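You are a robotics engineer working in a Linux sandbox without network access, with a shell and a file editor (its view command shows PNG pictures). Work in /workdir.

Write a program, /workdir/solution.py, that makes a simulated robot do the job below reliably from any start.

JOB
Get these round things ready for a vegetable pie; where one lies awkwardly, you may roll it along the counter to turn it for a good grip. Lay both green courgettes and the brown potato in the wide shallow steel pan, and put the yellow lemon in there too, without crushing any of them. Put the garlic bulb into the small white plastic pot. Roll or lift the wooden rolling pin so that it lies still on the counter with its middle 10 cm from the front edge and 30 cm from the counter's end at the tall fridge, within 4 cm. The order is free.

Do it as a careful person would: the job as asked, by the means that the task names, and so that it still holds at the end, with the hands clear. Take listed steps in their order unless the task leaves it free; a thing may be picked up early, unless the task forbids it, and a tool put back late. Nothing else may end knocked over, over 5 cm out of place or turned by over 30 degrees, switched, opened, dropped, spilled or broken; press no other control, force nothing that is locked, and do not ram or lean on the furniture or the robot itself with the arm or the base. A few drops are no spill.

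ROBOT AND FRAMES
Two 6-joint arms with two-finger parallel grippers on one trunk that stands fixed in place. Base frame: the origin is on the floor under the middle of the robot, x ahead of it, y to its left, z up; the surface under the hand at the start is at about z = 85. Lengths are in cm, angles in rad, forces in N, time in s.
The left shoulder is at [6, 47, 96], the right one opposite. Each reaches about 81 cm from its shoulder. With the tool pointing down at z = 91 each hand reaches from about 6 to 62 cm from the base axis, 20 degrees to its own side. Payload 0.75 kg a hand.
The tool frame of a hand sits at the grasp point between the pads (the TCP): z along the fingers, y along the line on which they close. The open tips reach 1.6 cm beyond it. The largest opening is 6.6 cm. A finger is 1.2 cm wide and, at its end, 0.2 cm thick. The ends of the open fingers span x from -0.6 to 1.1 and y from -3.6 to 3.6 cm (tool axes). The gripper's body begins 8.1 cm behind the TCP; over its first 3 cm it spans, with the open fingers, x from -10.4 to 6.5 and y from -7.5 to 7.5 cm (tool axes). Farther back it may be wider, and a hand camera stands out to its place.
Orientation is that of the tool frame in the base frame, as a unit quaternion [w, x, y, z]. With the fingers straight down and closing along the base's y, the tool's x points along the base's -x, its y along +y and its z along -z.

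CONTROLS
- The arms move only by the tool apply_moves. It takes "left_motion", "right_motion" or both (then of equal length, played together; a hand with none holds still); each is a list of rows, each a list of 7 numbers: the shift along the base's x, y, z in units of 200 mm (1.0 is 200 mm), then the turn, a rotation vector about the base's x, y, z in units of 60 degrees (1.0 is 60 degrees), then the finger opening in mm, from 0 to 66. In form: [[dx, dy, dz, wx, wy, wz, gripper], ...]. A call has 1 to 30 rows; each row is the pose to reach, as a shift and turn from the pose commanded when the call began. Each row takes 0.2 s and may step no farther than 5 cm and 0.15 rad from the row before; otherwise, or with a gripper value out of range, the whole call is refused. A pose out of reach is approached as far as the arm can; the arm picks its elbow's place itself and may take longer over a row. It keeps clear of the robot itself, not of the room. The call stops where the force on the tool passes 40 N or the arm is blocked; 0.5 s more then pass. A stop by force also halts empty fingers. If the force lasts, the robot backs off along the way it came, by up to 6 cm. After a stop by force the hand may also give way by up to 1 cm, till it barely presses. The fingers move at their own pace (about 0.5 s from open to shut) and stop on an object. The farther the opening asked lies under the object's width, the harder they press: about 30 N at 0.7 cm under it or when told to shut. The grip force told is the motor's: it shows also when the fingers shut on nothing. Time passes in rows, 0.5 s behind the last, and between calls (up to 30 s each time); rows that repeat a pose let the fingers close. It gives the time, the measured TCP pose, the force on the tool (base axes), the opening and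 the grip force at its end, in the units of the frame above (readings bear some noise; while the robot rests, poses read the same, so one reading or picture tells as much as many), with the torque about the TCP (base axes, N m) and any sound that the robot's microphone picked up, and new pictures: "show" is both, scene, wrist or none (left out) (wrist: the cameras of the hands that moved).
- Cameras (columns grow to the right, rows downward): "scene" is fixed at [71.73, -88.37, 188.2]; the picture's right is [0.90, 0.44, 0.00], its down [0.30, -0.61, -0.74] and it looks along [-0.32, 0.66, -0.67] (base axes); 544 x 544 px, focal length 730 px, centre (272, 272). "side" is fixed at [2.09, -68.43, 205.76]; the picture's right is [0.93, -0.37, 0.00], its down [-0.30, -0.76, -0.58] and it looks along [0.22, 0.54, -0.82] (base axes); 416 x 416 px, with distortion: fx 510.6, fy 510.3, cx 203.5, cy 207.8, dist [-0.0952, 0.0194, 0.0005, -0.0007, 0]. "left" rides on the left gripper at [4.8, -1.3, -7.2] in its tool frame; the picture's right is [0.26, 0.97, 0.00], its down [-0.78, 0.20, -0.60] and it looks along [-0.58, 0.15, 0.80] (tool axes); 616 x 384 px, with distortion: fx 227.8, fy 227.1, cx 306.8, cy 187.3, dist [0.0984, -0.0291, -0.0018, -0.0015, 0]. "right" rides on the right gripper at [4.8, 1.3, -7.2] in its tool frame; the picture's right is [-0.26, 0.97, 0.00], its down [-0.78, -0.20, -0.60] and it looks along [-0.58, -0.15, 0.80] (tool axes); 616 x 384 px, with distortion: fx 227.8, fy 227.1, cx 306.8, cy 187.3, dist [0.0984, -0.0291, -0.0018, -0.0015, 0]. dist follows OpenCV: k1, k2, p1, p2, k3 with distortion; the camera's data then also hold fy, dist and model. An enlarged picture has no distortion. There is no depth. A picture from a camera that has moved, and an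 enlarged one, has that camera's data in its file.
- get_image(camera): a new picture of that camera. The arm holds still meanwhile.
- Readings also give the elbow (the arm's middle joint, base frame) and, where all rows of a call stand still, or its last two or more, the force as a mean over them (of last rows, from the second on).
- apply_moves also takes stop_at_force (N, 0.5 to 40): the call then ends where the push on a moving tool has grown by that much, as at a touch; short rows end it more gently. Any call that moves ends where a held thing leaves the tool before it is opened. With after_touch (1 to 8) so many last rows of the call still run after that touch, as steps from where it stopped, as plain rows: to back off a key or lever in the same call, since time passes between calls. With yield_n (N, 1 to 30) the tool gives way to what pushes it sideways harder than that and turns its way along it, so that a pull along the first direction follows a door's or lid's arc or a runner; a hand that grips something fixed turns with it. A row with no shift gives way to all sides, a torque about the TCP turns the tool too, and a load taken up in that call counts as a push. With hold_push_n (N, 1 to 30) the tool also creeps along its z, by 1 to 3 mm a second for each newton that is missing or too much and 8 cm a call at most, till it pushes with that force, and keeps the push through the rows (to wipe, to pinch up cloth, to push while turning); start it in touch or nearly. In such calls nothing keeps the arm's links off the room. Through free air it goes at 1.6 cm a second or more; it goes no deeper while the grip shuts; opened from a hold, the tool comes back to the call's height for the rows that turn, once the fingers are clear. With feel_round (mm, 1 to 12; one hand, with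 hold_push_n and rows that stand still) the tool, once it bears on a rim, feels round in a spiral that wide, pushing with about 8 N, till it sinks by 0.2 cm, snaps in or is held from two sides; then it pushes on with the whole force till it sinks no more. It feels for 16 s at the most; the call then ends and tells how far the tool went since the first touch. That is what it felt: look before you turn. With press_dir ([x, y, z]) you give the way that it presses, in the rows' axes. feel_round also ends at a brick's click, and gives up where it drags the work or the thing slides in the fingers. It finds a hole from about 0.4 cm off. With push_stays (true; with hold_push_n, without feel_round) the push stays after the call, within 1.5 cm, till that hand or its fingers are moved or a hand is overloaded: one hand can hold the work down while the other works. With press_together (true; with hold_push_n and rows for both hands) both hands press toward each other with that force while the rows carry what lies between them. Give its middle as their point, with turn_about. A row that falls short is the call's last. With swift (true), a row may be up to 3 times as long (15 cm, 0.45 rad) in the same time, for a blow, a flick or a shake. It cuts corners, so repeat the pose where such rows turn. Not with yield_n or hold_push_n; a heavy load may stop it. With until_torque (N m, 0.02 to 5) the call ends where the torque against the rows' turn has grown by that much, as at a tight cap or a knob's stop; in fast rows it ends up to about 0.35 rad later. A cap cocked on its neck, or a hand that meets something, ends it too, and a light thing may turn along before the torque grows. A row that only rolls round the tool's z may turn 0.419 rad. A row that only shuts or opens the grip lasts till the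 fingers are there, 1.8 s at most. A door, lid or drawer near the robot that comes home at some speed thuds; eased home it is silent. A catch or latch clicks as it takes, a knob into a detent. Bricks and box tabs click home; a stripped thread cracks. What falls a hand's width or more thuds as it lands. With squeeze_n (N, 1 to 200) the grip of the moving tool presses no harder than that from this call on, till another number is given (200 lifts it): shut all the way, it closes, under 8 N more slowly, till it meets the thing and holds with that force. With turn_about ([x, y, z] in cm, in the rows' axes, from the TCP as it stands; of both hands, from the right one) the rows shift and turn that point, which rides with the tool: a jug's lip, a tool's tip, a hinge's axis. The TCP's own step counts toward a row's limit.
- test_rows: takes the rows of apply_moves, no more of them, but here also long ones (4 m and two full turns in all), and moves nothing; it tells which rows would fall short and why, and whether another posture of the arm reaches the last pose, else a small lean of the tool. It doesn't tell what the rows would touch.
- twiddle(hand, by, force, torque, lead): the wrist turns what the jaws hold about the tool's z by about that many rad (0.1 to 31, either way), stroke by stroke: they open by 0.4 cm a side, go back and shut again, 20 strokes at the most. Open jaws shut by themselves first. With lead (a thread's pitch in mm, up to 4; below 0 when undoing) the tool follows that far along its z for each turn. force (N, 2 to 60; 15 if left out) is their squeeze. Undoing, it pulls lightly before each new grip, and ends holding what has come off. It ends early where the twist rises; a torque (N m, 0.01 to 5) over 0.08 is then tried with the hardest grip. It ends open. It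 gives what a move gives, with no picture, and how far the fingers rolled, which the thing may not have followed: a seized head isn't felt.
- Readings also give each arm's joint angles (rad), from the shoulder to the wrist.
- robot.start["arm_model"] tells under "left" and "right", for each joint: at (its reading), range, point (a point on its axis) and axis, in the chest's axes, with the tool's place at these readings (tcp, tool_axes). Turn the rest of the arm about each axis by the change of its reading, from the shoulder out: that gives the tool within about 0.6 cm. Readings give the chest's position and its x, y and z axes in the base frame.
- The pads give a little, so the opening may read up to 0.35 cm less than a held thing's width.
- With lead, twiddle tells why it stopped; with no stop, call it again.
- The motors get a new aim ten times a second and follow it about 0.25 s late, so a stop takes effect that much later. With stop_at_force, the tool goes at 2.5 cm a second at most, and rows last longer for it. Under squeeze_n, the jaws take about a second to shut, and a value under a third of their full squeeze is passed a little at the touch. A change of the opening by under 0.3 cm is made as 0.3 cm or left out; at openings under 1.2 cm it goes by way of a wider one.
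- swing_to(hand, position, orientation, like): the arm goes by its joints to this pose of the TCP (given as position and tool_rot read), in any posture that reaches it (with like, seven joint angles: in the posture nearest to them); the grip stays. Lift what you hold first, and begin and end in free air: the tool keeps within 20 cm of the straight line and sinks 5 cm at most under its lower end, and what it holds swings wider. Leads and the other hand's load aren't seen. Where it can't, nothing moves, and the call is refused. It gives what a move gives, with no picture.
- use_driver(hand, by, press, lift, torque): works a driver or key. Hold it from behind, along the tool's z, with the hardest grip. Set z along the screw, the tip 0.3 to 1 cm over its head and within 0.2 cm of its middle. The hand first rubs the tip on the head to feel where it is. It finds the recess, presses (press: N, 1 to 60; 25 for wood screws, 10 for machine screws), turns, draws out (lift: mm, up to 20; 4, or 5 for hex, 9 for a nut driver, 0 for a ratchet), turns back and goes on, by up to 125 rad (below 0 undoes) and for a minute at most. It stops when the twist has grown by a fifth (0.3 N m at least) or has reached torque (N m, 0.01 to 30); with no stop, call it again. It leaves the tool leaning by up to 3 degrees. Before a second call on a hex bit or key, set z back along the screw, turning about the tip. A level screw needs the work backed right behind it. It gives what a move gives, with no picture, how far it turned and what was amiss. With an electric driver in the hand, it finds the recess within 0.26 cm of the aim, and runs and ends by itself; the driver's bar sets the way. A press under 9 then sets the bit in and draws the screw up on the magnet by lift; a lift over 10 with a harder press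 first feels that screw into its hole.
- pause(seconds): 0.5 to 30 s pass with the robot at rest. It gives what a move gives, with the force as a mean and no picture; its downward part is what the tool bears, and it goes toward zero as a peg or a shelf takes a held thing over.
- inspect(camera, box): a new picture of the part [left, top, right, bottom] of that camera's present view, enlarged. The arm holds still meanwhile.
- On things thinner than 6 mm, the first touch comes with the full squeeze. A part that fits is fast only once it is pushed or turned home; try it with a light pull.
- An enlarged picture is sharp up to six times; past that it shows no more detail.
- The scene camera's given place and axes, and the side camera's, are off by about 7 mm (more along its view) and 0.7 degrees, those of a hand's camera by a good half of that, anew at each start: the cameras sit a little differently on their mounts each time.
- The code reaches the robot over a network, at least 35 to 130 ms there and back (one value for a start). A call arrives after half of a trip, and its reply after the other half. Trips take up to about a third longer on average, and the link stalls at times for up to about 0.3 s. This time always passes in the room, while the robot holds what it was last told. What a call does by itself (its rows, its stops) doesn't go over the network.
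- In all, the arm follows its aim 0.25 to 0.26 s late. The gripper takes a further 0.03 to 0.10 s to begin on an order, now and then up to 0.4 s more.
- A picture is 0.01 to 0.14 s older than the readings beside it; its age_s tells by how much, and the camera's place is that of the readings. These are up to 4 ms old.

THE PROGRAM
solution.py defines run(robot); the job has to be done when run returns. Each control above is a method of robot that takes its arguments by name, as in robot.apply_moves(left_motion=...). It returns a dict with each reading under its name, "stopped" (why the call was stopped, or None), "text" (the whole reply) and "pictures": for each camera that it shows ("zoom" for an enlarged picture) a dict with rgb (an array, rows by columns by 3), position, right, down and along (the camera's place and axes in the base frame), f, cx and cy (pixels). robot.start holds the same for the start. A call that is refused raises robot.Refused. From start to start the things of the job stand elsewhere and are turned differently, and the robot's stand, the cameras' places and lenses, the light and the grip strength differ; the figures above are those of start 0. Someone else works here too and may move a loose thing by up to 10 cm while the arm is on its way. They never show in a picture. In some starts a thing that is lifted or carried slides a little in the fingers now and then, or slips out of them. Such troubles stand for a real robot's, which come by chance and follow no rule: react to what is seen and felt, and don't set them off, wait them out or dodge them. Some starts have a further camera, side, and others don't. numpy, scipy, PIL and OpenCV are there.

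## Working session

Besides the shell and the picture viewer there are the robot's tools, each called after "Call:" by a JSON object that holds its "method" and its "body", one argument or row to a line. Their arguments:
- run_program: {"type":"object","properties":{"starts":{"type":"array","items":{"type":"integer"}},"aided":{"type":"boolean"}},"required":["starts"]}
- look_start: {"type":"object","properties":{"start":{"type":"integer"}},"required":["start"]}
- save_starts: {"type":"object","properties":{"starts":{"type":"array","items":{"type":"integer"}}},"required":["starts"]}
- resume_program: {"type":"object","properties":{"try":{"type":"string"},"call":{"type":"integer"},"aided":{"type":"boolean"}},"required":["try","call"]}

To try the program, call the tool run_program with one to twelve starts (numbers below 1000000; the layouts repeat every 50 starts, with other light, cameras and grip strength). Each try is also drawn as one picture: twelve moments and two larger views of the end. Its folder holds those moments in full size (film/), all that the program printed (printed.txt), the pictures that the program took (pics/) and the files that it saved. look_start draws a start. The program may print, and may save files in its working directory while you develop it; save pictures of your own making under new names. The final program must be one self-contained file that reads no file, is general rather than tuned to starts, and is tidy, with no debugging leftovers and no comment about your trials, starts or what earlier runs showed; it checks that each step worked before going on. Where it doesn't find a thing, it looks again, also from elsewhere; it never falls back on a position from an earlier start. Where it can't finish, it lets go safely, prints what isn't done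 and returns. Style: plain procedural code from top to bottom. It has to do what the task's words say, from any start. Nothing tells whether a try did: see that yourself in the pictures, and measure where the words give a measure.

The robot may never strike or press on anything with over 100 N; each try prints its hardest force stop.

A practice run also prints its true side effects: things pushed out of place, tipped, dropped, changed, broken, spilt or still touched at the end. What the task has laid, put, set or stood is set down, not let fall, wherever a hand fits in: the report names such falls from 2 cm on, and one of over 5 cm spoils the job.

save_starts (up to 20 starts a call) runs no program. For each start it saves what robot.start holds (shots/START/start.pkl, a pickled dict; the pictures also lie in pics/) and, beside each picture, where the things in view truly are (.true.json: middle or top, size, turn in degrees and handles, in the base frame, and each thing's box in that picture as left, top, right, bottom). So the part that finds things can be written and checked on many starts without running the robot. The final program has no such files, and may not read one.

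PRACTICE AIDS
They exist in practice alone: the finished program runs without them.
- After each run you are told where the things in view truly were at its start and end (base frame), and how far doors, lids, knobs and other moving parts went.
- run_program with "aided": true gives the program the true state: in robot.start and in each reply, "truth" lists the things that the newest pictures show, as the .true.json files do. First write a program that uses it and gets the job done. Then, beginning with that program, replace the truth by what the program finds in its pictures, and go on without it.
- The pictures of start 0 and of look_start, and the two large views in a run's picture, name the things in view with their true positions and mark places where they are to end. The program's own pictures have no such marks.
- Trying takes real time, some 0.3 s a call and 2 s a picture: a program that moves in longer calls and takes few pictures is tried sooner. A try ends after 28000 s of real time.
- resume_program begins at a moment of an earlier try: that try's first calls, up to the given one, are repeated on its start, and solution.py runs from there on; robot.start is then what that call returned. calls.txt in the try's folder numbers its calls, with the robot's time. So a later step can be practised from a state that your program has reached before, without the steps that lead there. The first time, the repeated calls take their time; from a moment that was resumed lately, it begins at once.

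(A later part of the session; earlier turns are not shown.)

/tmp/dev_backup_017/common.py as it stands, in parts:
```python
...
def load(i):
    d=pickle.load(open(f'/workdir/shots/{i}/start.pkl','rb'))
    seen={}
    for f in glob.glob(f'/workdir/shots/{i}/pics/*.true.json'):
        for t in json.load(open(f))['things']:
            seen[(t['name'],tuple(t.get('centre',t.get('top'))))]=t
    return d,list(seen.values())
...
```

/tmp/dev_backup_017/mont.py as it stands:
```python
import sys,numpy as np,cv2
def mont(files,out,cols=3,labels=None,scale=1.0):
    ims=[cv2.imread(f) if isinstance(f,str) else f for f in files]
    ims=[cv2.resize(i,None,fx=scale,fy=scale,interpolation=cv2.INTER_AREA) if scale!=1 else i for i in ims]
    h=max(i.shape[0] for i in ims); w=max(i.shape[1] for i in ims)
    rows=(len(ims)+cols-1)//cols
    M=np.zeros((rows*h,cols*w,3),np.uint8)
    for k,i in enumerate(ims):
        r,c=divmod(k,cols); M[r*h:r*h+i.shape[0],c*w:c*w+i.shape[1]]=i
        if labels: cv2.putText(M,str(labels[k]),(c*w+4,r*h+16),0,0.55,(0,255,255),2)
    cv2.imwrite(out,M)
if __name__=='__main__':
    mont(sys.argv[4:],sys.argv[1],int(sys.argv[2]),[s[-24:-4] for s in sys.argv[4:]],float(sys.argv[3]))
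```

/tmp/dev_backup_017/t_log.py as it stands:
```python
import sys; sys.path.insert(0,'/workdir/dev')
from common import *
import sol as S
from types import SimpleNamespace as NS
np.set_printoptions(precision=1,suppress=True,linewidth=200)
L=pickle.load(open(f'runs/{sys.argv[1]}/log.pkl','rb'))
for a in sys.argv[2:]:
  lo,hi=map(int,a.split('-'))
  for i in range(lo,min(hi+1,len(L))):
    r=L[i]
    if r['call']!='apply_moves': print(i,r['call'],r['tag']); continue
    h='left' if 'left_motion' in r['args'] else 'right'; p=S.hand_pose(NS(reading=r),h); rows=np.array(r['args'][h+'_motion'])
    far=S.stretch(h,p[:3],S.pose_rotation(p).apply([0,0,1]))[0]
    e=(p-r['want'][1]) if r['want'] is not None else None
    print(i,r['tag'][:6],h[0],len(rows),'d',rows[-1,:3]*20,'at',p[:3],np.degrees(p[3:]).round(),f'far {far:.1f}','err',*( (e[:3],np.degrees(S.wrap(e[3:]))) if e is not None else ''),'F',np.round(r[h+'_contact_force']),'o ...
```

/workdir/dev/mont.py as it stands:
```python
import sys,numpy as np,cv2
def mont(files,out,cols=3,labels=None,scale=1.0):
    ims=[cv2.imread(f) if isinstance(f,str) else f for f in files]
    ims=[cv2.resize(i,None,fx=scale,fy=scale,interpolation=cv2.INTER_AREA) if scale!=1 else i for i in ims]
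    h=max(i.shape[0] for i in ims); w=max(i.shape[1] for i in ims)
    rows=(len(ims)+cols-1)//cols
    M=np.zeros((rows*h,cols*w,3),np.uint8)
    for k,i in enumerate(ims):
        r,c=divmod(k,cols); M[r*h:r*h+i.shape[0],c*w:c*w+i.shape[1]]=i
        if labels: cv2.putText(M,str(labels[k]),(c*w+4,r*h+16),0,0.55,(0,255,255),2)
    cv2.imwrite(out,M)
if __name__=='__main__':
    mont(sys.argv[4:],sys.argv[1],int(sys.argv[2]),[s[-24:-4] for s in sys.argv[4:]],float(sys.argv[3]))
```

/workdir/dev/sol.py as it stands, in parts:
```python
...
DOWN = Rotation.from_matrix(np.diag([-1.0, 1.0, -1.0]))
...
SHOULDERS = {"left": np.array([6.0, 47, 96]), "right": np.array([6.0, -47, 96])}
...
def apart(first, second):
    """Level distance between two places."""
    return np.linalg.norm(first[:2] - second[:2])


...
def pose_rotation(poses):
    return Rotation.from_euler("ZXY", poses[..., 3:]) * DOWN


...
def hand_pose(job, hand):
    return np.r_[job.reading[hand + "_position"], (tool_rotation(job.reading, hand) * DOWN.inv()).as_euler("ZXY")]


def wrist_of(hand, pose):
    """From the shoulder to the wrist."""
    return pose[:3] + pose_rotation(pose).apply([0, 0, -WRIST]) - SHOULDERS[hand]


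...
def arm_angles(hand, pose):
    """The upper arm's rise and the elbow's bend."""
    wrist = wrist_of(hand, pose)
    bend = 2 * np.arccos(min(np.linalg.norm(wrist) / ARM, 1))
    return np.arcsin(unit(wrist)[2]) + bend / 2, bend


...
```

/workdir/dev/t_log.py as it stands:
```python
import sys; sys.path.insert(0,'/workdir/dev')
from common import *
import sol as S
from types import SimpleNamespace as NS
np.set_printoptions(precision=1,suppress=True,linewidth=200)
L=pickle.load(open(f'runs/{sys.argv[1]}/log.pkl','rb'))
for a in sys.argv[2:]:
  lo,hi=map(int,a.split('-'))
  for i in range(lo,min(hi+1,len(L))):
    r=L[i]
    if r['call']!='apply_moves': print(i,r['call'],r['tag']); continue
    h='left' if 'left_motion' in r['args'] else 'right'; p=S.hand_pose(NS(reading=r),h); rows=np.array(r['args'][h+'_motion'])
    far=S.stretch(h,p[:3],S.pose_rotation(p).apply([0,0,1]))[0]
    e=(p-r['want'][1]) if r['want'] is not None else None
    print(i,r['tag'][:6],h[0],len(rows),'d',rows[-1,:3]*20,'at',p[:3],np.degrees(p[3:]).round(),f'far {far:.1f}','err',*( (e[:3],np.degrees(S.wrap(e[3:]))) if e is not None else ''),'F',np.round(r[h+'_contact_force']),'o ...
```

```bash
cd /workdir; export OMP_NUM_THREADS=1; python3 - <<'E' | cut -c1-420
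import pickle
L=pickle.load(open('runs/032_start93/log.pkl','rb'))
for i in (118,119,120,123):
    print(i,L[i]['time'],L[i]['stopped']); print(L[i]['text'][:700].replace('\n',' | ')); print(L[i]['left_joint angles'])
E
python3 dev/t_log.py 032_start43 163-176 | cut -c1-200; python3 dev/t_log.py 030_start561 179-190 | cut -c1-200;  python3 dev/t_log.py 029_start529 202-214 | cut -c1-200
```

```text
118 245.1 None
time: 245.1 | left_position: [35.37, -13.22, 88.27] | left_tool_rot: [0.32, 0.769, 0.534, -0.144] | left_contact_force: [-5.1, 11.1, 4.1] | left_mean force: [-9.47, 17.4, 1.73] | left_torque: [0.19, 0.29, -0.07] | left_opening: 5.11 | left_finger_force: 28.0 | left_joint angles: [1.052, 0.812, 0.0, 1.061, 0.382, 0.614, -1.115] | left_elbow: [18.78, 24.5, 112.31] | right_position: [6.85, -26.18, 112.17] | right_tool_r
[1.052, 0.812, 0.0, 1.061, 0.382, 0.614, -1.115]
119 247.6 stopped in row 10 (left hand): the force on the tool passed its limit at 40 N (the readings are from after the stop); the commanded pose is now the measured one
time: 247.6 | left_position: [34.4, -11.99, 88.93] | left_tool_rot: [0.255, 0.784, 0.548, -0.14] | left_contact_force: [2.3, -6.7, 1.2] | left_torque: [0.36, 0.15, -0.12] | left_opening: 5.08 | left_finger_force: 27.6 | left_joint angles: [1.054, 0.813, 0.0, 0.984, 0.309, 0.817, -1.018] | left_elbow: [18.78, 24.5, 112.31] | right_position: [6.84, -26.19, 112.17] | right_tool_rot: [0.0, 0.71, -0.704, 0.001] | right_co
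[1.054, 0.813, 0.0, 0.984, 0.309, 0.817, -1.018]
120 250.0 stopped in row 10 (left hand): the force on the tool passed its limit at 40 N (the readings are from after the stop); the commanded pose is now the measured one
time: 250.0 | left_position: [33.7, -10.58, 90.54] | left_tool_rot: [0.197, 0.791, 0.563, -0.135] | left_contact_force: [4.6, -9.0, 1.3] | left_torque: [0.32, 0.07, -0.1] | left_opening: 5.08 | left_finger_force: 27.1 | left_joint angles: [1.052, 0.813, 0.0, 0.892, 0.264, 1.023, -0.944] | left_elbow: [18.78, 24.5, 112.31] | right_position: [6.84, -26.19, 112.18] | right_tool_rot: [0.0, 0.71, -0.704, 0.001] | right_co
[1.052, 0.813, 0.0, 0.892, 0.264, 1.023, -0.944]
123 255.4 stopped in row 5 (left hand): the force on the tool passed its limit at 40 N (the readings are from after the stop); the commanded pose is now the measured one
time: 255.4 | left_position: [31.7, -7.09, 92.9] | left_tool_rot: [0.084, 0.798, 0.583, -0.125] | left_contact_force: [4.8, -8.4, 1.9] | left_torque: [0.35, 0.1, -0.07] | left_opening: 5.08 | left_finger_force: 27.1 | left_joint angles: [1.052, 0.813, 0.0, 0.766, 0.234, 1.368, -0.853] | left_elbow: [18.89, 24.52, 112.32] | right_position: [6.84, -26.19, 112.19] | right_tool_rot: [0.0, 0.71, -0.704, 0.001] | right_con
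[1.052, 0.813, 0.0, 0.766, 0.234, 1.368, -0.853]
163  l 2 d [ 0.6 -1.  -1.5] at [ 36.4 -10.5  89. ] [-77.  10. -37.] far 53.4 err [-0.1  0.  -0. ] [ 0.2  0.1 -0.1] F [-10.  17.   1.] op 6.6 0.0  
164  l 2 d [ 0.5 -0.8 -1.2] at [ 37.  -11.5  87.9] [-78.  10. -37.] far 54.4 err [ 0.1 -0.2  0.1] [-0.5 -0.1 -0.3] F [-14.  23.   0.] op 6.6 0.0  
165  l 3 d [0. 0. 0.] at [ 37.  -11.6  87.9] [-77.  10. -37.] far 54.4 err F [-12.  21.   0.] op 5.04 32.3  
166  l 11 d [-0.7  1.3 12.6] at [ 36.4 -10.4  89.8] [-79.   7. -30.] far 55.9 err F [  6. -10.   1.] op 5.04 33.0 STOP 
167  l 10 d [-1.2  2.1 11.2] at [35.5 -8.8 91.3] [-80.   5. -23.] far 56.9 err F [ 1. -3.  2.] op 5.04 32.7 STOP 
168  l 9 d [-1.2  2.2  9.7] at [34.6 -7.1 92.6] [-81.   3. -16.] far 57.6 err F [ 3. -8.  1.] op 5.04 32.8 STOP 
169  l 2 d [-0.1  0.3  1.4] at [34.4 -6.7 92.4] [-81.   3. -15.] far 57.6 err F [-1.  2. -8.] op 5.04 32.2  
170  l 12 d [ 2.4 -1.7 -1. ] at [36.7 -8.3 89.8] [-75.  -1. -34.] far 53.4 err [-0.1  0.3 -3.2] [ 0.2 -0.6  2.7] F [ 16. -28.  -8.] op 5.04 32.5  
171 get_image 
172  l 2 d [ 0.1 -0.3 -0.7] at [36.8 -8.6 89.3] [-75.  -0. -37.] far 52.7 err [-0.  -0.1  0.2] [-0.1 -0.1 -0.3] F [ 15. -24.  -8.] op 5.04 32.2  
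173  l 2 d [ 0.   0.1 -1.4] at [36.9 -8.6 88.9] [-75.   0. -38.] far 52.4 err [ 0.1 -0.   1.1] [ 0.3  0.2 -1. ] F [ 12. -19.  -4.] op 5.03 32.3  
174  l 2 d [-0.1  0.  -1.1] at [36.9 -8.6 88.9] [-75.   0. -38.] far 52.4 err [ 0.1 -0.   1. ] [-0.1  0.5 -1.1] F [  8. -13.  -1.] op 5.02 31.9  
175  l 2 d [-0.1  0.  -1. ] at [36.8 -8.4 88.7] [-75.   0. -37.] far 52.3 err [-0.   0.2  0.9] [ 0.2  0.2 -0.5] F [-5.  9. -0.] op 5.02 32.1  
176  l 3 d [0. 0. 0.] at [36.8 -8.3 88.6] [-75.  -0. -37.] far 52.4 err F [ 3. -3.  1.] op 6.6 0.0  
179  l 2 d [ 0.3 -0.6 -1.1] at [ 29.1 -12.5  87.8] [-89.  10. -30.] far 54.3 err [-0.1  0.1  0. ] [ 0.2 -0.3  0.2] F [-8. 21.  2.] op 6.21 0.0  
180  l 3 d [0. 0. 0.] at [ 29.3 -12.7  87.9] [-89.  10. -30.] far 54.3 err F [-1.  5.  4.] op 4.99 33.4  
181  l 11 d [-0.6  1.6 12.5] at [ 28.7 -11.4  90.5] [-90.   7. -23.] far 55.9 err F [ 2. -6.  2.] op 4.99 33.2 STOP 
182  l 10 d [-0.9  2.3 10.5] at [27.9 -9.5 92.3] [-91.   5. -17.] far 56.7 err F [  4. -11.   1.] op 4.99 32.9 STOP 
183  l 9 d [-0.9  2.3  8.7] at [27.  -7.5 98. ] [-91.   4. -14.] far 57.5 err F [  1.  -3. -13.] op 4.99 32.9  
184  l 22 d [ 7.8 26.4 -0.9] at [35.  18.8 99.8] [-101.   -1.  -30.] far 42.2 err [ 0.5 -1.1 -0.2] [ 0.3 -1.4  0.2] F [ 16. -10.  -5.] op 4.99 32.7  
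185  l 1 d [-0.2  0.7 -0.1] at [34.7 19.5 99.7] [-101.   -2.  -30.] far 41.5 err [ 0.2 -0.4 -0.3] [ 0.2 -1.6 -0.4] F [ 16. -11.  -5.] op 4.99 32.6  
186 get_image 
187  l 7 d [-0.2  0.4 -4.9] at [34.3 20.1 96.2] [-102.    1.  -31.] far 38.6 err [-0.3  0.3  1.4] [-0.6  1.3 -0.5] F [ 3. -2.  2.] op 4.99 33.4  
188  l 2 d [ 0.3 -0.3 -1.4] at [34.5 19.9 95. ] [-101.    1.  -30.] far 38.4 err [-0.   0.1  0.1] [ 0.3  0.6 -0.2] F [-0.  1.  1.] op 4.99 33.2  
189  l 4 d [ 0.  -0.1 -2.6] at [34.6 19.8 92.3] [-101.   -0.  -30.] far 37.7 err [ 0.  -0.  -0.1] [ 0.2 -0.2 -0.2] F [-2.  3.  0.] op 4.99 33.2  
190  l 2 d [-0.   0.  -1.7] at [34.5 19.9 90.7] [-102.   -0.  -30.] far 37.1 err [-0.   0.1  0.1] [-0.1 -0.3  0.1] F [2. 0. 3.] op 4.99 33.4  
202  l 2 d [ 0.1 -1.  -1.1] at [ 32.9 -16.   88.3] [-109.   20.  -37.] far 56.6 err [-0.1 -0.   0. ] [-0.  -0.3  0.1] F [-12.  23.  -0.] op 6.19 0.1  
203  l 3 d [0. 0. 0.] at [ 32.9 -16.   88.2] [-109.   20.  -37.] far 56.7 err F [-8. 16.  2.] op 5.13 32.9  
204  l 9 d [-0.7  1.3 10. ] at [ 32.1 -14.6  89. ] [-111.   14.  -32.] far 57.4 err F [ 4. -5.  1.] op 5.07 30.5 STOP 
205  l 9 d [-0.8  1.6 10. ] at [ 31.5 -13.1  90.5] [-112.   10.  -27.] far 58.2 err F [ 4. -8.  0.] op 5.07 30.6 STOP 
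206  l 8 d [-0.8  1.6  8.5] at [ 30.7 -11.8  93.2] [-113.    6.  -24.] far 59.1 err F [ 14. -29. -17.] op 5.07 30.7  
207  l 4 d [-0.5  0.9  3.3] at [ 30.8 -11.6  93.2] [-113.    6.  -23.] far 59.0 err F [ 4. -8.  2.] op 5.07 30.5 STOP 
208  l 9 d [-1.1  2.2  9.1] at [29.8 -9.8 99.1] [-113.    3.  -21.] far 60.0 err F [  3.  -4. -12.] op 5.07 30.7  
209  l 22 d [ 2.8  8.8 -0.5] at [ 32.5  -1.  100. ] [-107.    3.  -25.] far 53.4 err [ -2.6 -19.8   2. ] [-17.4   2.6  11.8] F [ 16. -21.  -1.] op 5.07 30.5  
210  l 10 d [ 2.7 19.4 -3.9] at [35.  18.6 97.7] [-90.  -1. -36.] far 38.1 err [-0.1 -0.2 -0.3] [-0.3 -1.   0.8] F [16. -8. -5.] op 5.07 30.7  
211 get_image 
212  l 4 d [ 0.1  0.2 -2.6] at [34.9 18.8 96.2] [-89.   1. -38.] far 36.3 err [-0.1  0.   1.1] [ 0.1  1.1 -1.1] F [ 4. -3.  0.] op 5.07 30.7  
213  l 2 d [ 0.1 -0.  -1.1] at [35.  18.9 95.5] [-89.   1. -37.] far 36.2 err [-0.   0.1  0.4] [ 0.3  0.7 -0.5] F [-1.  3.  1.] op 5.07 30.6  
214  l 4 d [ 0.  -0.1 -2.9] at [35.1 18.8 92.7] [-90.   0. -37.] far 35.4 err [ 0.1 -0.   0.1] [-0.1  0.4 -0.3] F [ 1. -0.  3.] op 5.07 31.3  
```

```bash
cd /workdir; export OMP_NUM_THREADS=1; cat > dev/t_shoulder.py <<'E'
import sys; sys.path.insert(0,'/workdir/dev')
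from common import *
import sol as S
from types import SimpleNamespace as NS
np.set_printoptions(precision=3,suppress=True,linewidth=200)
def show(run,lo,hi):
    L=pickle.load(open(f'/workdir/runs/{run}/log.pkl','rb'))
    aim={}
    for i,r in enumerate(L):
        if i==0:
            for h in S.HANDS: aim[h]=S.hand_pose(NS(reading=r),h)
            continue
        if r['call']!='apply_moves': continue
        h='left' if 'left_motion' in r['args'] else 'right'
        row=np.array(r['args'][h+'_motion'])[-1]
        R=S.Rotation.from_rotvec(row[3:6]*np.radians(60))*S.pose_rotation(aim[h])
        want=np.r_[aim[h][:3]+20*row[:3],(R*S.DOWN.inv()).as_euler('ZXY')]
        p=S.hand_pose(NS(reading=r),h)
        if lo<=i<=hi: print(i,h[0],'want rise,bend',np.array(S.arm_angles(h,want)),'got',np.array(S.arm_angles(h,p)),'q',r[h+'_joint angles'][1],r[h+'_joint angles'][3],'F',np.round(r[h+'_contact_force']),'T',r[h+'_torque'],(r['stopped'] or '')[:18],r['time'])
        aim[h]=p if r['stopped'] or 'out of reach' in r['text'] else want
if __name__=='__main__':
    show(sys.argv[1],*map(int,sys.argv[2].split('-')))
E
python3 dev/t_shoulder.py 032_start93 115-127; python3 dev/t_shoulder.py 030_start561 179-185; python3 dev/t_shoulder.py 029_start529 202-210
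```

```text
115 l want rise,bend [0.685 1.001] got [0.69  1.013] q 0.691 1.208 F [-11.  20.   1.] T [-0.03, 0.04, 0.03]  241.6
116 l want rise,bend [0.619 0.923] got [0.629 0.948] q 0.752 1.143 F [-12.  23.  -0.] T [-0.12, -0.01, 0.07]  242.6
117 l want rise,bend [0.563 0.851] got [0.57  0.873] q 0.81 1.068 F [-13.  23.   1.] T [-0.27, -0.09, 0.14]  243.8
118 l want rise,bend [0.563 0.851] got [0.569 0.87 ] q 0.812 1.061 F [-5. 11.  4.] T [0.19, 0.29, -0.07]  245.1
119 l want rise,bend [0.732 0.759] got [0.566 0.789] q 0.813 0.984 F [ 2. -7.  1.] T [0.36, 0.15, -0.12] stopped in row 10  247.6
120 l want rise,bend [0.736 0.694] got [0.566 0.697] q 0.813 0.892 F [ 5. -9.  1.] T [0.32, 0.07, -0.1] stopped in row 10  250.0
121 l want rise,bend [0.71  0.611] got [0.562 0.613] q 0.815 0.812 F [  6. -11.   1.] T [0.3, 0.08, -0.03] stopped in row 10  252.4
122 l want rise,bend [0.588 0.596] got [0.565 0.621] q 0.815 0.813 F [ -4.   6. -10.] T [-0.33, -0.11, 0.02]  253.9
123 l want rise,bend [0.764 1.031] got [0.566 0.574] q 0.813 0.766 F [ 5. -8.  2.] T [0.35, 0.1, -0.07] stopped in row 5 ( 255.4
124 l want rise,bend [0.733 0.947] got [0.612 0.517] q 0.763 0.719 F [-15.  26. -14.] T [-0.24, -0.17, 0.06] stopped in row 11  258.1
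125 l want rise,bend [0.741 0.684] got [0.692 0.432] q 0.686 0.628 F [-2.  4. -6.] T [-0.28, -0.18, 0.06] stopped in row 16  261.9
126 l want rise,bend [0.74 0.8 ] got [0.716 0.821] q 0.663 1.016 F [ 16. -30.  -3.] T [0.29, 0.08, -0.06]  264.6
127 l want rise,bend [0.746 0.89 ] got [0.721 0.906] q 0.658 1.103 F [ 16. -27.  -5.] T [0.26, 0.17, -0.05]  266.0
179 l want rise,bend [0.613 0.899] got [0.626 0.922] q 0.754 1.117 F [-8. 21.  2.] T [0.44, 0.19, -0.04]  338.3
180 l want rise,bend [0.613 0.899] got [0.624 0.92 ] q 0.756 1.115 F [-1.  5.  4.] T [0.47, 0.19, 0.01]  339.8
181 l want rise,bend [0.764 0.747] got [0.626 0.794] q 0.754 0.99 F [ 2. -6.  2.] T [0.38, 0.11, -0.05] stopped in row 11  342.5
182 l want rise,bend [0.774 0.706] got [0.635 0.72 ] q 0.745 0.915 F [  4. -11.   1.] T [0.28, 0.21, 0.02] stopped in row 10  345.1
183 l want rise,bend [0.759 0.652] got [0.703 0.646] q 0.674 0.843 F [  1.  -3. -13.] T [-0.4, -0.1, -0.05]  347.6
184 l want rise,bend [1.357 1.628] got [1.326 1.602] q 0.059 1.799 F [ 16. -10.  -5.] T [-0.05, -0.37, 0.2]  352.6
185 l want rise,bend [1.372 1.652] got [1.345 1.631] q 0.04 1.827 F [ 16. -11.  -5.] T [0.0, -0.37, 0.18]  353.4
202 l want rise,bend [0.49  0.722] got [0.496 0.731] q 0.883 0.925 F [-12.  23.  -0.] T [-0.37, -0.16, 0.16]  359.2
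203 l want rise,bend [0.49  0.722] got [0.49  0.724] q 0.888 0.92 F [-8. 16.  2.] T [-0.33, -0.1, 0.18]  360.6
204 l want rise,bend [0.632 0.651] got [0.492 0.651] q 0.888 0.845 F [ 4. -5.  1.] T [0.34, 0.34, -0.11] stopped in row 9 ( 363.0
205 l want rise,bend [0.623 0.563] got [0.492 0.567] q 0.887 0.759 F [ 4. -8.  0.] T [0.44, 0.16, -0.11] stopped in row 9 ( 365.3
206 l want rise,bend [0.597 0.48 ] got [0.489 0.45 ] q 0.888 0.648 F [ 14. -29. -17.] T [-0.42, -0.11, 0.07]  367.4
207 l want rise,bend [0.637 0.441] got [0.492 0.451] q 0.887 0.644 F [ 4. -8.  2.] T [0.35, 0.33, -0.05] stopped in row 2 ( 368.3
208 l want rise,bend [0.588 0.327] got [0.511 0.284] q 0.864 0.483 F [  3.  -4. -12.] T [-0.43, -0.1, 0.06]  370.7
209 l want rise,bend [0.964 1.003] got [0.919 0.984] q 0.461 1.18 F [ 16. -21.  -1.] T [0.45, 0.08, -0.14]  375.8
210 l want rise,bend [1.396 1.798] got [1.381 1.783] q 0.007 1.981 F [16. -8. -5.] T [0.23, 0.26, -0.31]  378.4
```

```bash
cd /workdir; export OMP_NUM_THREADS=1; cat > dev/t_lever.py <<'E'
import sys; sys.path.insert(0,'/workdir/dev')
from common import *
import sol as S
from types import SimpleNamespace as NS
out=[]
for f in sorted(glob.glob('/workdir/runs/0[123]*/log.pkl')):
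    try: L=pickle.load(open(f,'rb'))
    except Exception: continue
    aim={}; held={'left':0,'right':0}; last={}
    for i,r in enumerate(L):
        if i==0:
            for h in S.HANDS: aim[h]=last[h]=S.hand_pose(NS(reading=r),h)
            continue
        if r.get('call')!='apply_moves': continue
        h='left' if 'left_motion' in r['args'] else 'right'
        row=np.array(r['args'][h+'_motion'])[-1]
        R=S.Rotation.from_rotvec(row[3:6]*np.radians(60))*S.pose_rotation(aim[h])
        want=np.r_[aim[h][:3]+20*row[:3],(R*S.DOWN.inv()).as_euler('ZXY')]
        p=S.hand_pose(NS(reading=r),h)
        if r['args'].get('squeeze_n'): held[h]=r['args']['squeeze_n'] if r[h+'_opening']>2.5 else 0
        if row[6]>1: held[h]=0
        a0,aw,ag=(S.arm_angles(h,q) for q in (last[h],want,p))
        out.append(dict(run=f[14:-8],i=i,h=h,held=held[h],p0=last[h],want=want,p=p,a0=a0,aw=aw,ag=ag,stop=bool(r['stopped']),F=r[h+'_contact_force'],n=len(r['args'][h+'_motion'])))
        aim[h]=p if r['stopped'] or 'out of reach' in r['text'] else want
        last[h]=p
pickle.dump(out,open('/workdir/dev/lever.pkl','wb'))
print(len(out))
E
time python3 dev/t_lever.py; python3 - <<'E' | head -120
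import sys; sys.path.insert(0,'/workdir/dev')
from common import *
import sol as S
O=pickle.load(open('/workdir/dev/lever.pkl','rb'))
rows=[]
for o in O:
    if o['held']==30 and o['want'][2]-o['p0'][2]>5 and o['aw'][0]-o['a0'][0]>0.03:
        lev=S.apart(o['p0'],S.SHOULDERS[o['h']]); w=S.wrist_of(o['h'],o['p0'])
        rows.append((lev,np.linalg.norm(w[:2]),np.linalg.norm(w),o['aw'][0]-o['a0'][0],o['ag'][0]-o['a0'][0],o['aw'][0]-o['ag'][0],o['stop'],o['h'][0],o['run'],o['i']))
rows.sort()
for r in rows[::3][:14]+rows[42:]: print(' '.join(f'{x:.1f}' for x in r[:3]),' '.join(f'{x:.3f}' for x in r[3:6]),*r[6:])
E
```

```text
19738
26.8 21.7 24.3 0.202 0.184 0.018 False l 025_start403 210
30.6 30.5 32.6 0.167 0.146 0.021 False l 019_start303 180
30.8 27.7 29.8 0.180 0.154 0.026 False l 021_start353 201
31.0 30.9 33.0 0.116 0.088 0.029 False r 020_start313 219
37.2 37.2 38.8 0.095 0.059 0.035 False l 010_start68 292
38.0 38.0 39.7 0.120 0.084 0.036 False l 013_start118 177
38.1 38.1 39.8 0.092 0.058 0.035 False l 025_start368 183
39.2 39.3 40.9 0.122 0.095 0.028 False l 029_start516 232
41.1 41.1 42.7 0.082 0.043 0.039 False l 022_start357 188
44.3 44.3 45.7 0.075 0.030 0.045 False r 032_start43 116
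45.3 45.3 46.7 0.106 0.060 0.046 False l 021_start350 195
45.5 45.5 46.9 0.102 0.061 0.041 False l 019_start300 172
45.6 42.7 44.1 0.120 0.075 0.045 False l 013_start104 149
45.9 46.0 47.4 0.102 0.054 0.048 False r 029_start529 128
46.1 46.1 47.5 0.085 0.043 0.043 False l 010_start67 180
46.9 46.9 48.2 0.103 0.040 0.063 False l 013_start112 152
47.0 47.0 48.4 0.085 0.043 0.042 False r 030_start575 133
47.0 47.0 48.4 0.086 0.039 0.047 False l 022_start362 150
48.0 48.1 49.3 0.091 0.041 0.050 False l 010_start61 301
49.1 49.2 50.5 0.066 0.024 0.042 False l 032_start43 288
49.6 49.7 50.9 0.066 0.022 0.044 False r 021_start355 157
50.0 49.8 51.1 0.041 0.012 0.029 False r 021_start355 144
50.0 50.8 53.4 0.045 0.005 0.040 False r 021_start355 145
50.0 50.0 51.3 0.058 0.005 0.053 False l 010_start60 184
50.2 50.3 51.5 0.081 0.015 0.066 False l 018_start110 134
50.2 50.3 51.5 0.061 0.000 0.061 False l 013_start110 153
50.2 50.2 51.5 0.065 -0.001 0.066 False l 022_start360 185
50.5 50.6 51.9 0.076 0.017 0.059 False l 030_start560 161
52.6 52.6 53.8 0.070 0.018 0.052 False l 029_start508 160
52.7 52.6 53.8 0.034 0.001 0.033 False l 024_start366 259
52.7 52.6 53.8 0.068 0.017 0.051 False l 025_start408 159
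52.8 52.7 53.9 0.073 0.025 0.048 False l 024_start358 219
52.8 52.7 53.9 0.039 -0.003 0.041 False l 018_start208 158
53.0 53.0 54.2 0.038 -0.004 0.041 False l 010_start63 196
53.1 53.0 54.2 0.087 0.037 0.050 False l 012_start58 149
53.3 53.3 54.5 0.043 -0.004 0.047 False r 024_start366 138
53.5 53.5 54.7 0.136 0.082 0.054 False l 018_start265 151
53.5 53.6 54.8 0.056 0.007 0.049 False r 020_start316 127
53.6 53.5 54.7 0.143 0.082 0.062 False l 020_start315 168
53.7 53.8 55.0 0.071 0.016 0.055 False l 020_start313 244
53.8 53.8 55.0 0.080 0.019 0.061 False l 022_start363 199
54.0 54.8 55.8 0.180 0.131 0.048 False l 013_start115 560
54.0 54.1 55.3 0.159 0.099 0.059 False l 018_start215 128
54.0 52.4 53.6 0.089 0.040 0.049 False l 024_start365 215
54.2 54.3 55.5 0.085 0.045 0.039 False l 018_start163 207
55.0 55.2 56.3 0.153 0.094 0.059 False l 010_start55 155
55.1 51.1 52.3 0.059 0.007 0.052 False l 025_start405 156
55.3 51.2 52.4 0.065 0.011 0.054 False l 019_start305 155
55.4 50.8 52.0 0.054 -0.002 0.056 False l 030_start563 216
55.8 52.0 53.2 0.072 0.014 0.058 False l 029_start516 106
56.0 52.4 53.6 0.048 0.003 0.044 False l 010_start66 133
56.9 53.4 56.4 0.076 0.032 0.044 False l 019_start306 154
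57.3 53.6 56.7 0.079 0.023 0.056 False l 025_start406 154
58.4 54.9 56.0 0.162 0.099 0.063 False l 029_start525 134
58.7 54.8 56.4 0.084 0.023 0.061 False l 019_start301 199
58.9 53.2 56.0 0.083 0.023 0.060 False l 029_start531 130
59.2 54.6 55.6 0.150 0.102 0.047 False l 019_start306 153
59.5 55.5 56.7 0.174 0.115 0.059 False l 010_start61 258
59.5 55.5 56.7 0.141 0.081 0.060 False l 010_start61 234
59.5 53.5 56.3 0.093 0.031 0.062 False l 022_start356 154
59.5 54.8 55.9 0.154 0.096 0.057 False l 025_start406 153
59.6 53.3 56.2 0.079 0.030 0.049 False l 021_start355 228
59.7 55.9 57.9 0.124 0.064 0.061 False l 022_start361 179
59.8 55.8 56.8 0.149 0.091 0.058 False l 012_start56 148
59.8 54.1 55.5 0.080 0.022 0.057 False l 025_start401 212
59.8 53.7 55.9 0.076 0.023 0.053 False l 022_start359 180
59.9 53.6 55.1 0.070 0.018 0.052 False l 025_start409 202
60.0 57.0 59.1 0.171 0.121 0.050 False l 012_start52 159
60.0 52.6 53.6 0.055 0.006 0.049 False l 022_start359 179
60.1 54.9 56.0 0.072 0.025 0.047 False l 013_start119 191
60.1 54.9 56.0 0.078 0.020 0.058 False l 019_start301 198
60.1 56.1 58.4 0.080 0.038 0.042 False l 019_start311 178
60.1 56.3 57.4 0.079 0.017 0.062 False l 012_start51 228
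60.2 53.0 53.9 0.042 -0.001 0.043 False l 025_start409 201
60.2 53.4 56.1 0.083 0.025 0.059 False l 029_start526 134
60.2 53.0 53.9 0.041 -0.000 0.042 False l 019_start309 200
60.3 56.4 57.4 0.064 0.013 0.051 False l 012_start59 193
60.3 53.4 56.2 0.088 0.028 0.060 False l 030_start581 132
60.5 53.2 54.2 0.108 0.045 0.063 False l 022_start356 153
60.6 54.6 56.7 0.124 0.069 0.055 False l 030_start561 183
60.8 52.6 53.6 0.086 0.026 0.061 False l 030_start581 131
60.8 55.7 56.7 0.210 0.014 0.196 True l 010_start61 257
60.9 54.0 54.9 0.146 0.091 0.055 False l 029_start531 129
60.9 53.9 54.9 0.065 0.015 0.050 False l 025_start401 211
61.0 53.5 54.5 0.121 0.068 0.053 False l 021_start355 227
61.4 55.8 56.8 0.206 0.015 0.191 True l 010_start61 233
61.8 55.9 57.2 0.158 0.007 0.150 True l 022_start361 178
61.8 51.5 52.3 0.082 0.024 0.058 False l 030_start579 128
61.8 52.8 55.2 0.089 0.032 0.057 False l 030_start579 129
62.0 55.2 56.4 0.166 0.102 0.063 False l 013_start111 176
62.0 56.1 57.6 0.118 0.007 0.111 True l 019_start311 177
62.2 53.7 56.1 0.089 0.039 0.051 False l 032_start43 191
62.2 54.3 55.2 0.147 0.093 0.054 False l 029_start526 133
62.3 57.2 58.6 0.502 -0.001 0.503 True l 012_start52 157
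62.5 55.2 56.7 0.154 0.098 0.057 False l 022_start352 162
62.6 55.8 56.8 0.206 0.005 0.201 True l 010_start61 232
62.6 54.4 55.9 0.148 0.009 0.139 True l 030_start561 182
62.8 56.7 58.3 0.099 0.048 0.051 False l 019_start314 159
62.8 55.8 56.8 0.209 0.010 0.199 True l 010_start61 256
62.9 55.1 56.4 0.168 0.000 0.168 True l 022_start352 161
62.9 54.5 56.3 0.087 0.032 0.055 False l 019_start302 158
63.0 55.4 56.5 0.113 0.057 0.056 False l 025_start402 190
63.0 53.2 54.0 0.099 0.045 0.054 False l 032_start43 190
63.2 55.2 56.9 0.135 -0.003 0.138 True l 032_start43 168
63.6 57.0 59.0 0.096 0.019 0.077 False l 029_start529 208
63.8 57.0 59.1 0.148 0.003 0.145 True l 029_start529 207
63.9 55.6 56.9 0.144 -0.004 0.148 True l 032_start93 121
63.9 54.8 55.7 0.176 0.001 0.174 True l 013_start111 175
63.9 55.8 57.1 0.126 0.067 0.059 False l 022_start364 163
64.0 55.6 56.5 0.170 0.003 0.167 True l 022_start361 177
64.0 53.6 54.3 0.139 0.002 0.138 True l 030_start561 181
64.1 54.7 57.0 0.084 0.029 0.055 False l 013_start114 151
64.1 55.8 56.7 0.141 0.003 0.138 True l 019_start311 176
64.1 55.6 56.8 0.151 -0.001 0.151 True l 032_start143 118
64.1 55.9 56.8 0.192 0.010 0.182 True l 010_start61 231
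64.3 56.0 56.9 0.204 0.016 0.189 True l 010_start61 255
64.4 54.0 56.0 0.092 0.037 0.055 False l 030_start552 167
64.5 54.9 55.6 0.126 0.024 0.102 False l 022_start352 160
64.5 55.0 55.7 0.122 0.068 0.054 False l 019_start302 157
64.8 53.2 53.7 0.091 0.036 0.055 False l 030_start552 166
real	0m5.869s
user	0m4.957s
sys	0m0.780s
```

```bash
cd /workdir/dev; export OMP_NUM_THREADS=1; cat ed.py; cat layouts.py | cut -c1-200 | head -30
python3 - <<'E'
import sys; sys.path.insert(0,'/workdir/dev')
from common import *
import sol as S
O=pickle.load(open('/workdir/dev/lever.pkl','rb'))
for held in (30,18,15):
  rows=[]
  for o in O:
    if o['held']==held and o['want'][2]-o['p0'][2]>5 and o['aw'][0]-o['a0'][0]>0.065:
        lev=S.apart(o['p0'],S.SHOULDERS[o['h']]); w=S.wrist_of(o['h'],o['p0'])
        rows.append(((lev+np.linalg.norm(w[:2]))/2,o['aw'][0]-o['ag'][0]>0.09 or o['stop']))
  R=np.array(rows)
  print(held,[(lo,int(((R[:,0]>=lo)&(R[:,0]<lo+1)).sum()),int(R[(R[:,0]>=lo)&(R[:,0]<lo+1),1].sum())) for lo in range(53,66)])
E
time python3 t_plan2.py $(seq 0 43) > /tmp/plans_v2.txt; grep -o '^[0-9]* \|([^)]*) rol[^ ]*' /tmp/plans_v2.txt | tr '\n' ' ' | sed 's/ \([0-9]*\)  /\n\1 /g' | cut -c1-170
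```

```text
def sub(f,a,b):
    s=open(f).read(); assert s.count(a)==1,(f,a,s.count(a)); open(f,'w').write(s.replace(a,b))
"true layouts of the starts that were run or shown"
import sys; sys.path.insert(0,'/workdir/dev')
from common import *
import sol as S
N={'wide steel pan':'pan','deli pot':'pot','unpeeled potato':'potato'}
ORDER=('first courgette','pan','second courgette','potato','garlic','pot','lemon','rolling pin')
RAW={
20:"42.8 -24.6 178 51.2 5.9 13 43 26.2 0 24.8 34.8 3 40.6 37.2 94 50.3 43.4 19 26.3 -34.4 119 28 3.2 -90 61 -35",
21:"52.5 -26.9 -84 62.6 5.2 175 60.3 28.6 -2 32.6 27.5 66 34.7 45.5 -159 46.9 48.8 -161 33.8 -29.8 -35 34.5 1 91 66 -40",
22:"52.6 -12 2 53 15.5 -14 45.6 41.8 -178 28.2 47.8 71 41.6 48.6 -16 52.5 50.3 88 34.5 -22.6 -25 28 16.6 -90 61 -40",
23:"38.3 -30.1 85 51.3 -1.2 175 43 21 0 24.1 39.8 -146 42.3 45.6 138 44.7 30 -103 23.8 -42.7 72 28 -2 -90 61 -35",
24:"48.8 -33.4 177 49.7 -9.4 101 52.7 18.5 -7 28.9 25.5 124 51 27.8 94 46.4 35.7 96 31.1 -44.2 2 29 -5.7 92 66 -40",
25:"50.6 -36.7 60 58.9 -4.3 -175 37.6 18.8 -5 29.2 36.6 -78 37.9 26.3 -33 56.1 32.5 109 39.1 -29.6 -101 29.6 -6.5 88 66 -50",
26:"60.8 -31.9 40 61.1 -5 173 50.4 22.6 77 33.5 31.7 60 46.3 37.7 11 66.7 27.5 -60 32.4 -43.4 -93 38 -6.3 -90 71 -45",
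27:"45 -31.6 113 58.3 -5.9 2 52.2 16.5 -180 29.5 33.1 144 39 21.8 -88 54.6 27.3 -66 31.4 -49.6 -164 30.3 -9.5 89 66 -35",
28:"55.7 -27.8 19 52.2 2.4 163 43 25.8 0 28.6 30.9 87 49.5 33.8 -122 62.9 32.7 67 37.2 -35 -91 28 2.8 -90 61 -35",
29:"41.2 -36.4 164 53.6 -7.5 89 47.3 13.6 176 35 31 93 42.6 41.2 152 58.2 30.8 38 39.5 -50.2 -145 31.8 -9 -90 66 -45",
30:"48.4 -32 98 65.5 -4.2 2 56.9 28.1 98 40.2 28.5 126 49.1 24.8 -84 70.8 26.8 82 33.6 -47.4 -159 38.1 1.6 -106 71 -40",
31:"41.5 -39.9 104 54.4 -6.7 175 47.1 16.6 1 29.2 19.7 143 38.1 29.7 27 67.5 19.7 91 30.9 -55.4 -135 29.3 -8.7 92 66 -40",
32:"62.6 -24.1 -141 61.2 7 -10 53.4 30.7 172 34.9 30.4 103 51.8 50.2 87 67.8 41.9 27 36.9 -30.9 -64 36.9 2.6 -95 71 -40",
33:"61 -18.9 -164 62.3 8.8 -85 55.1 30 0 30.8 46.2 -31 61.9 39.8 107 57.6 50.9 -127 32.3 -23.5 -13 31.3 7.2 71 66 -35",
34:"42.3 -24.5 -87 53 3.4 -90 50.8 25.7 -16 29.1 35.5 16 40.2 40 133 61.2 38.8 51 34.1 -33.3 -110 33 3.4 -90 66 -45",
35:"51.5 -28.6 -34 59.2 -0.5 1 53 20.8 0 47.2 32.7 -30 37.4 38.2 113 61.7 41.8 111 37.8 -42 -58 38 -2.2 -90 71 -40",
36:"51.3 -23.7 109 57.3 13.4 -96 49.5 38.3 -176 28.9 47.6 1 38.8 52.4 28 60.8 49.5 -112 28.9 -14.7 -128 32.6 10.8 83 66 -40",
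37:"56 -27.9 -5 60.5 -4.9 10 58.1 25.5 170 31.8 31 -56 42.4 29.9 20 54.6 38.1 119 31.9 -39.1 -80 29 -5 95 66 -40",
38:"48.8 -26.2 -156 47.3 1.8 14 43.2 24.8 9 27.2 37.3 -157 37.3 48.9 -108 41.4 38.1 -95 23.7 -28.9 -170 23.6 6.1 89 61 -35",
39:"49.4 -27.6 175 56.4 -1.7 102 48 20.7 0 31.3 35.4 -36 44.2 44 -37 64.9 24.3 74 35.6 -37 -153 34.1 -3.2 -85 66 -35",
40:"60.5 -15.2 -143 54.5 9.1 -177 57.9 36.5 -112 29.4 42.1 36 42.8 47.7 89 60.1 55.3 -98 30 -16.8 -64 29.6 12.4 -84 66 -35",
41:"43 -35.9 -83 54.2 -6.4 -3 57.1 19.5 8 39.5 23.2 -173 36.8 38.6 125 59.2 34.4 157 32.4 -42.5 -125 32.9 -7.1 -91 66 -50",
42:"48 -26.8 0 58.7 -3.9 -154 44.2 26.4 68 29.7 34.5 46 47.7 43.1 64 62.5 39.1 39 40.9 -39.7 -126 33 -3.8 -90 66 -30",
30 [(53, 8, 0), (54, 3, 0), (55, 3, 0), (56, 14, 0), (57, 13, 0), (58, 15, 6), (59, 21, 12), (60, 19, 12), (61, 7, 5), (62, 1, 1), (63, 0, 0), (64, 0, 0), (65, 0, 0)]
18 [(53, 10, 0), (54, 28, 0), (55, 13, 0), (56, 13, 0), (57, 20, 0), (58, 28, 0), (59, 24, 0), (60, 17, 0), (61, 8, 0), (62, 13, 0), (63, 1, 0), (64, 4, 1), (65, 0, 0)]
15 [(53, 9, 0), (54, 5, 0), (55, 14, 0), (56, 4, 0), (57, 7, 0), (58, 6, 0), (59, 5, 0), (60, 8, 0), (61, 1, 0), (62, 11, 1), (63, 4, 0), (64, 2, 0), (65, 2, 0)]
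Still running in the background as job /tmp/bash_jobs.1000/d1d90783ff81 (pid 7827).
```

```bash
cd /workdir/dev; wc -l /tmp/plans_v2.txt; tail -3 /tmp/plans_v2.txt | cut -c1-200
```

```text
33 /tmp/plans_v2.txt
30 lem:r2.5 gar:l2.9[t4.3] fir:r11.7 pot:l13.8 (52/10/-12 41/0/-12 @9,26,56) rol:l5.3 sec*:l18.4 sec:r16.1 
31 lem:r0.2 fir:r2.1 pot:l2.1 gar:l2.6 (53/10/-22 37/0/-22 @9,26,56) rol:l8.4 sec*:l8.9 fir:r4.9 sec:r2.8 
32 gar:l1.1 pot:l2.5 sec:l5.3 (50/10/-12 41/0/-12 @10,25,61) rol:l1.9 lem*:r5.1 lem:l1.5 fir*:r8.8 fir:l5.8 
```

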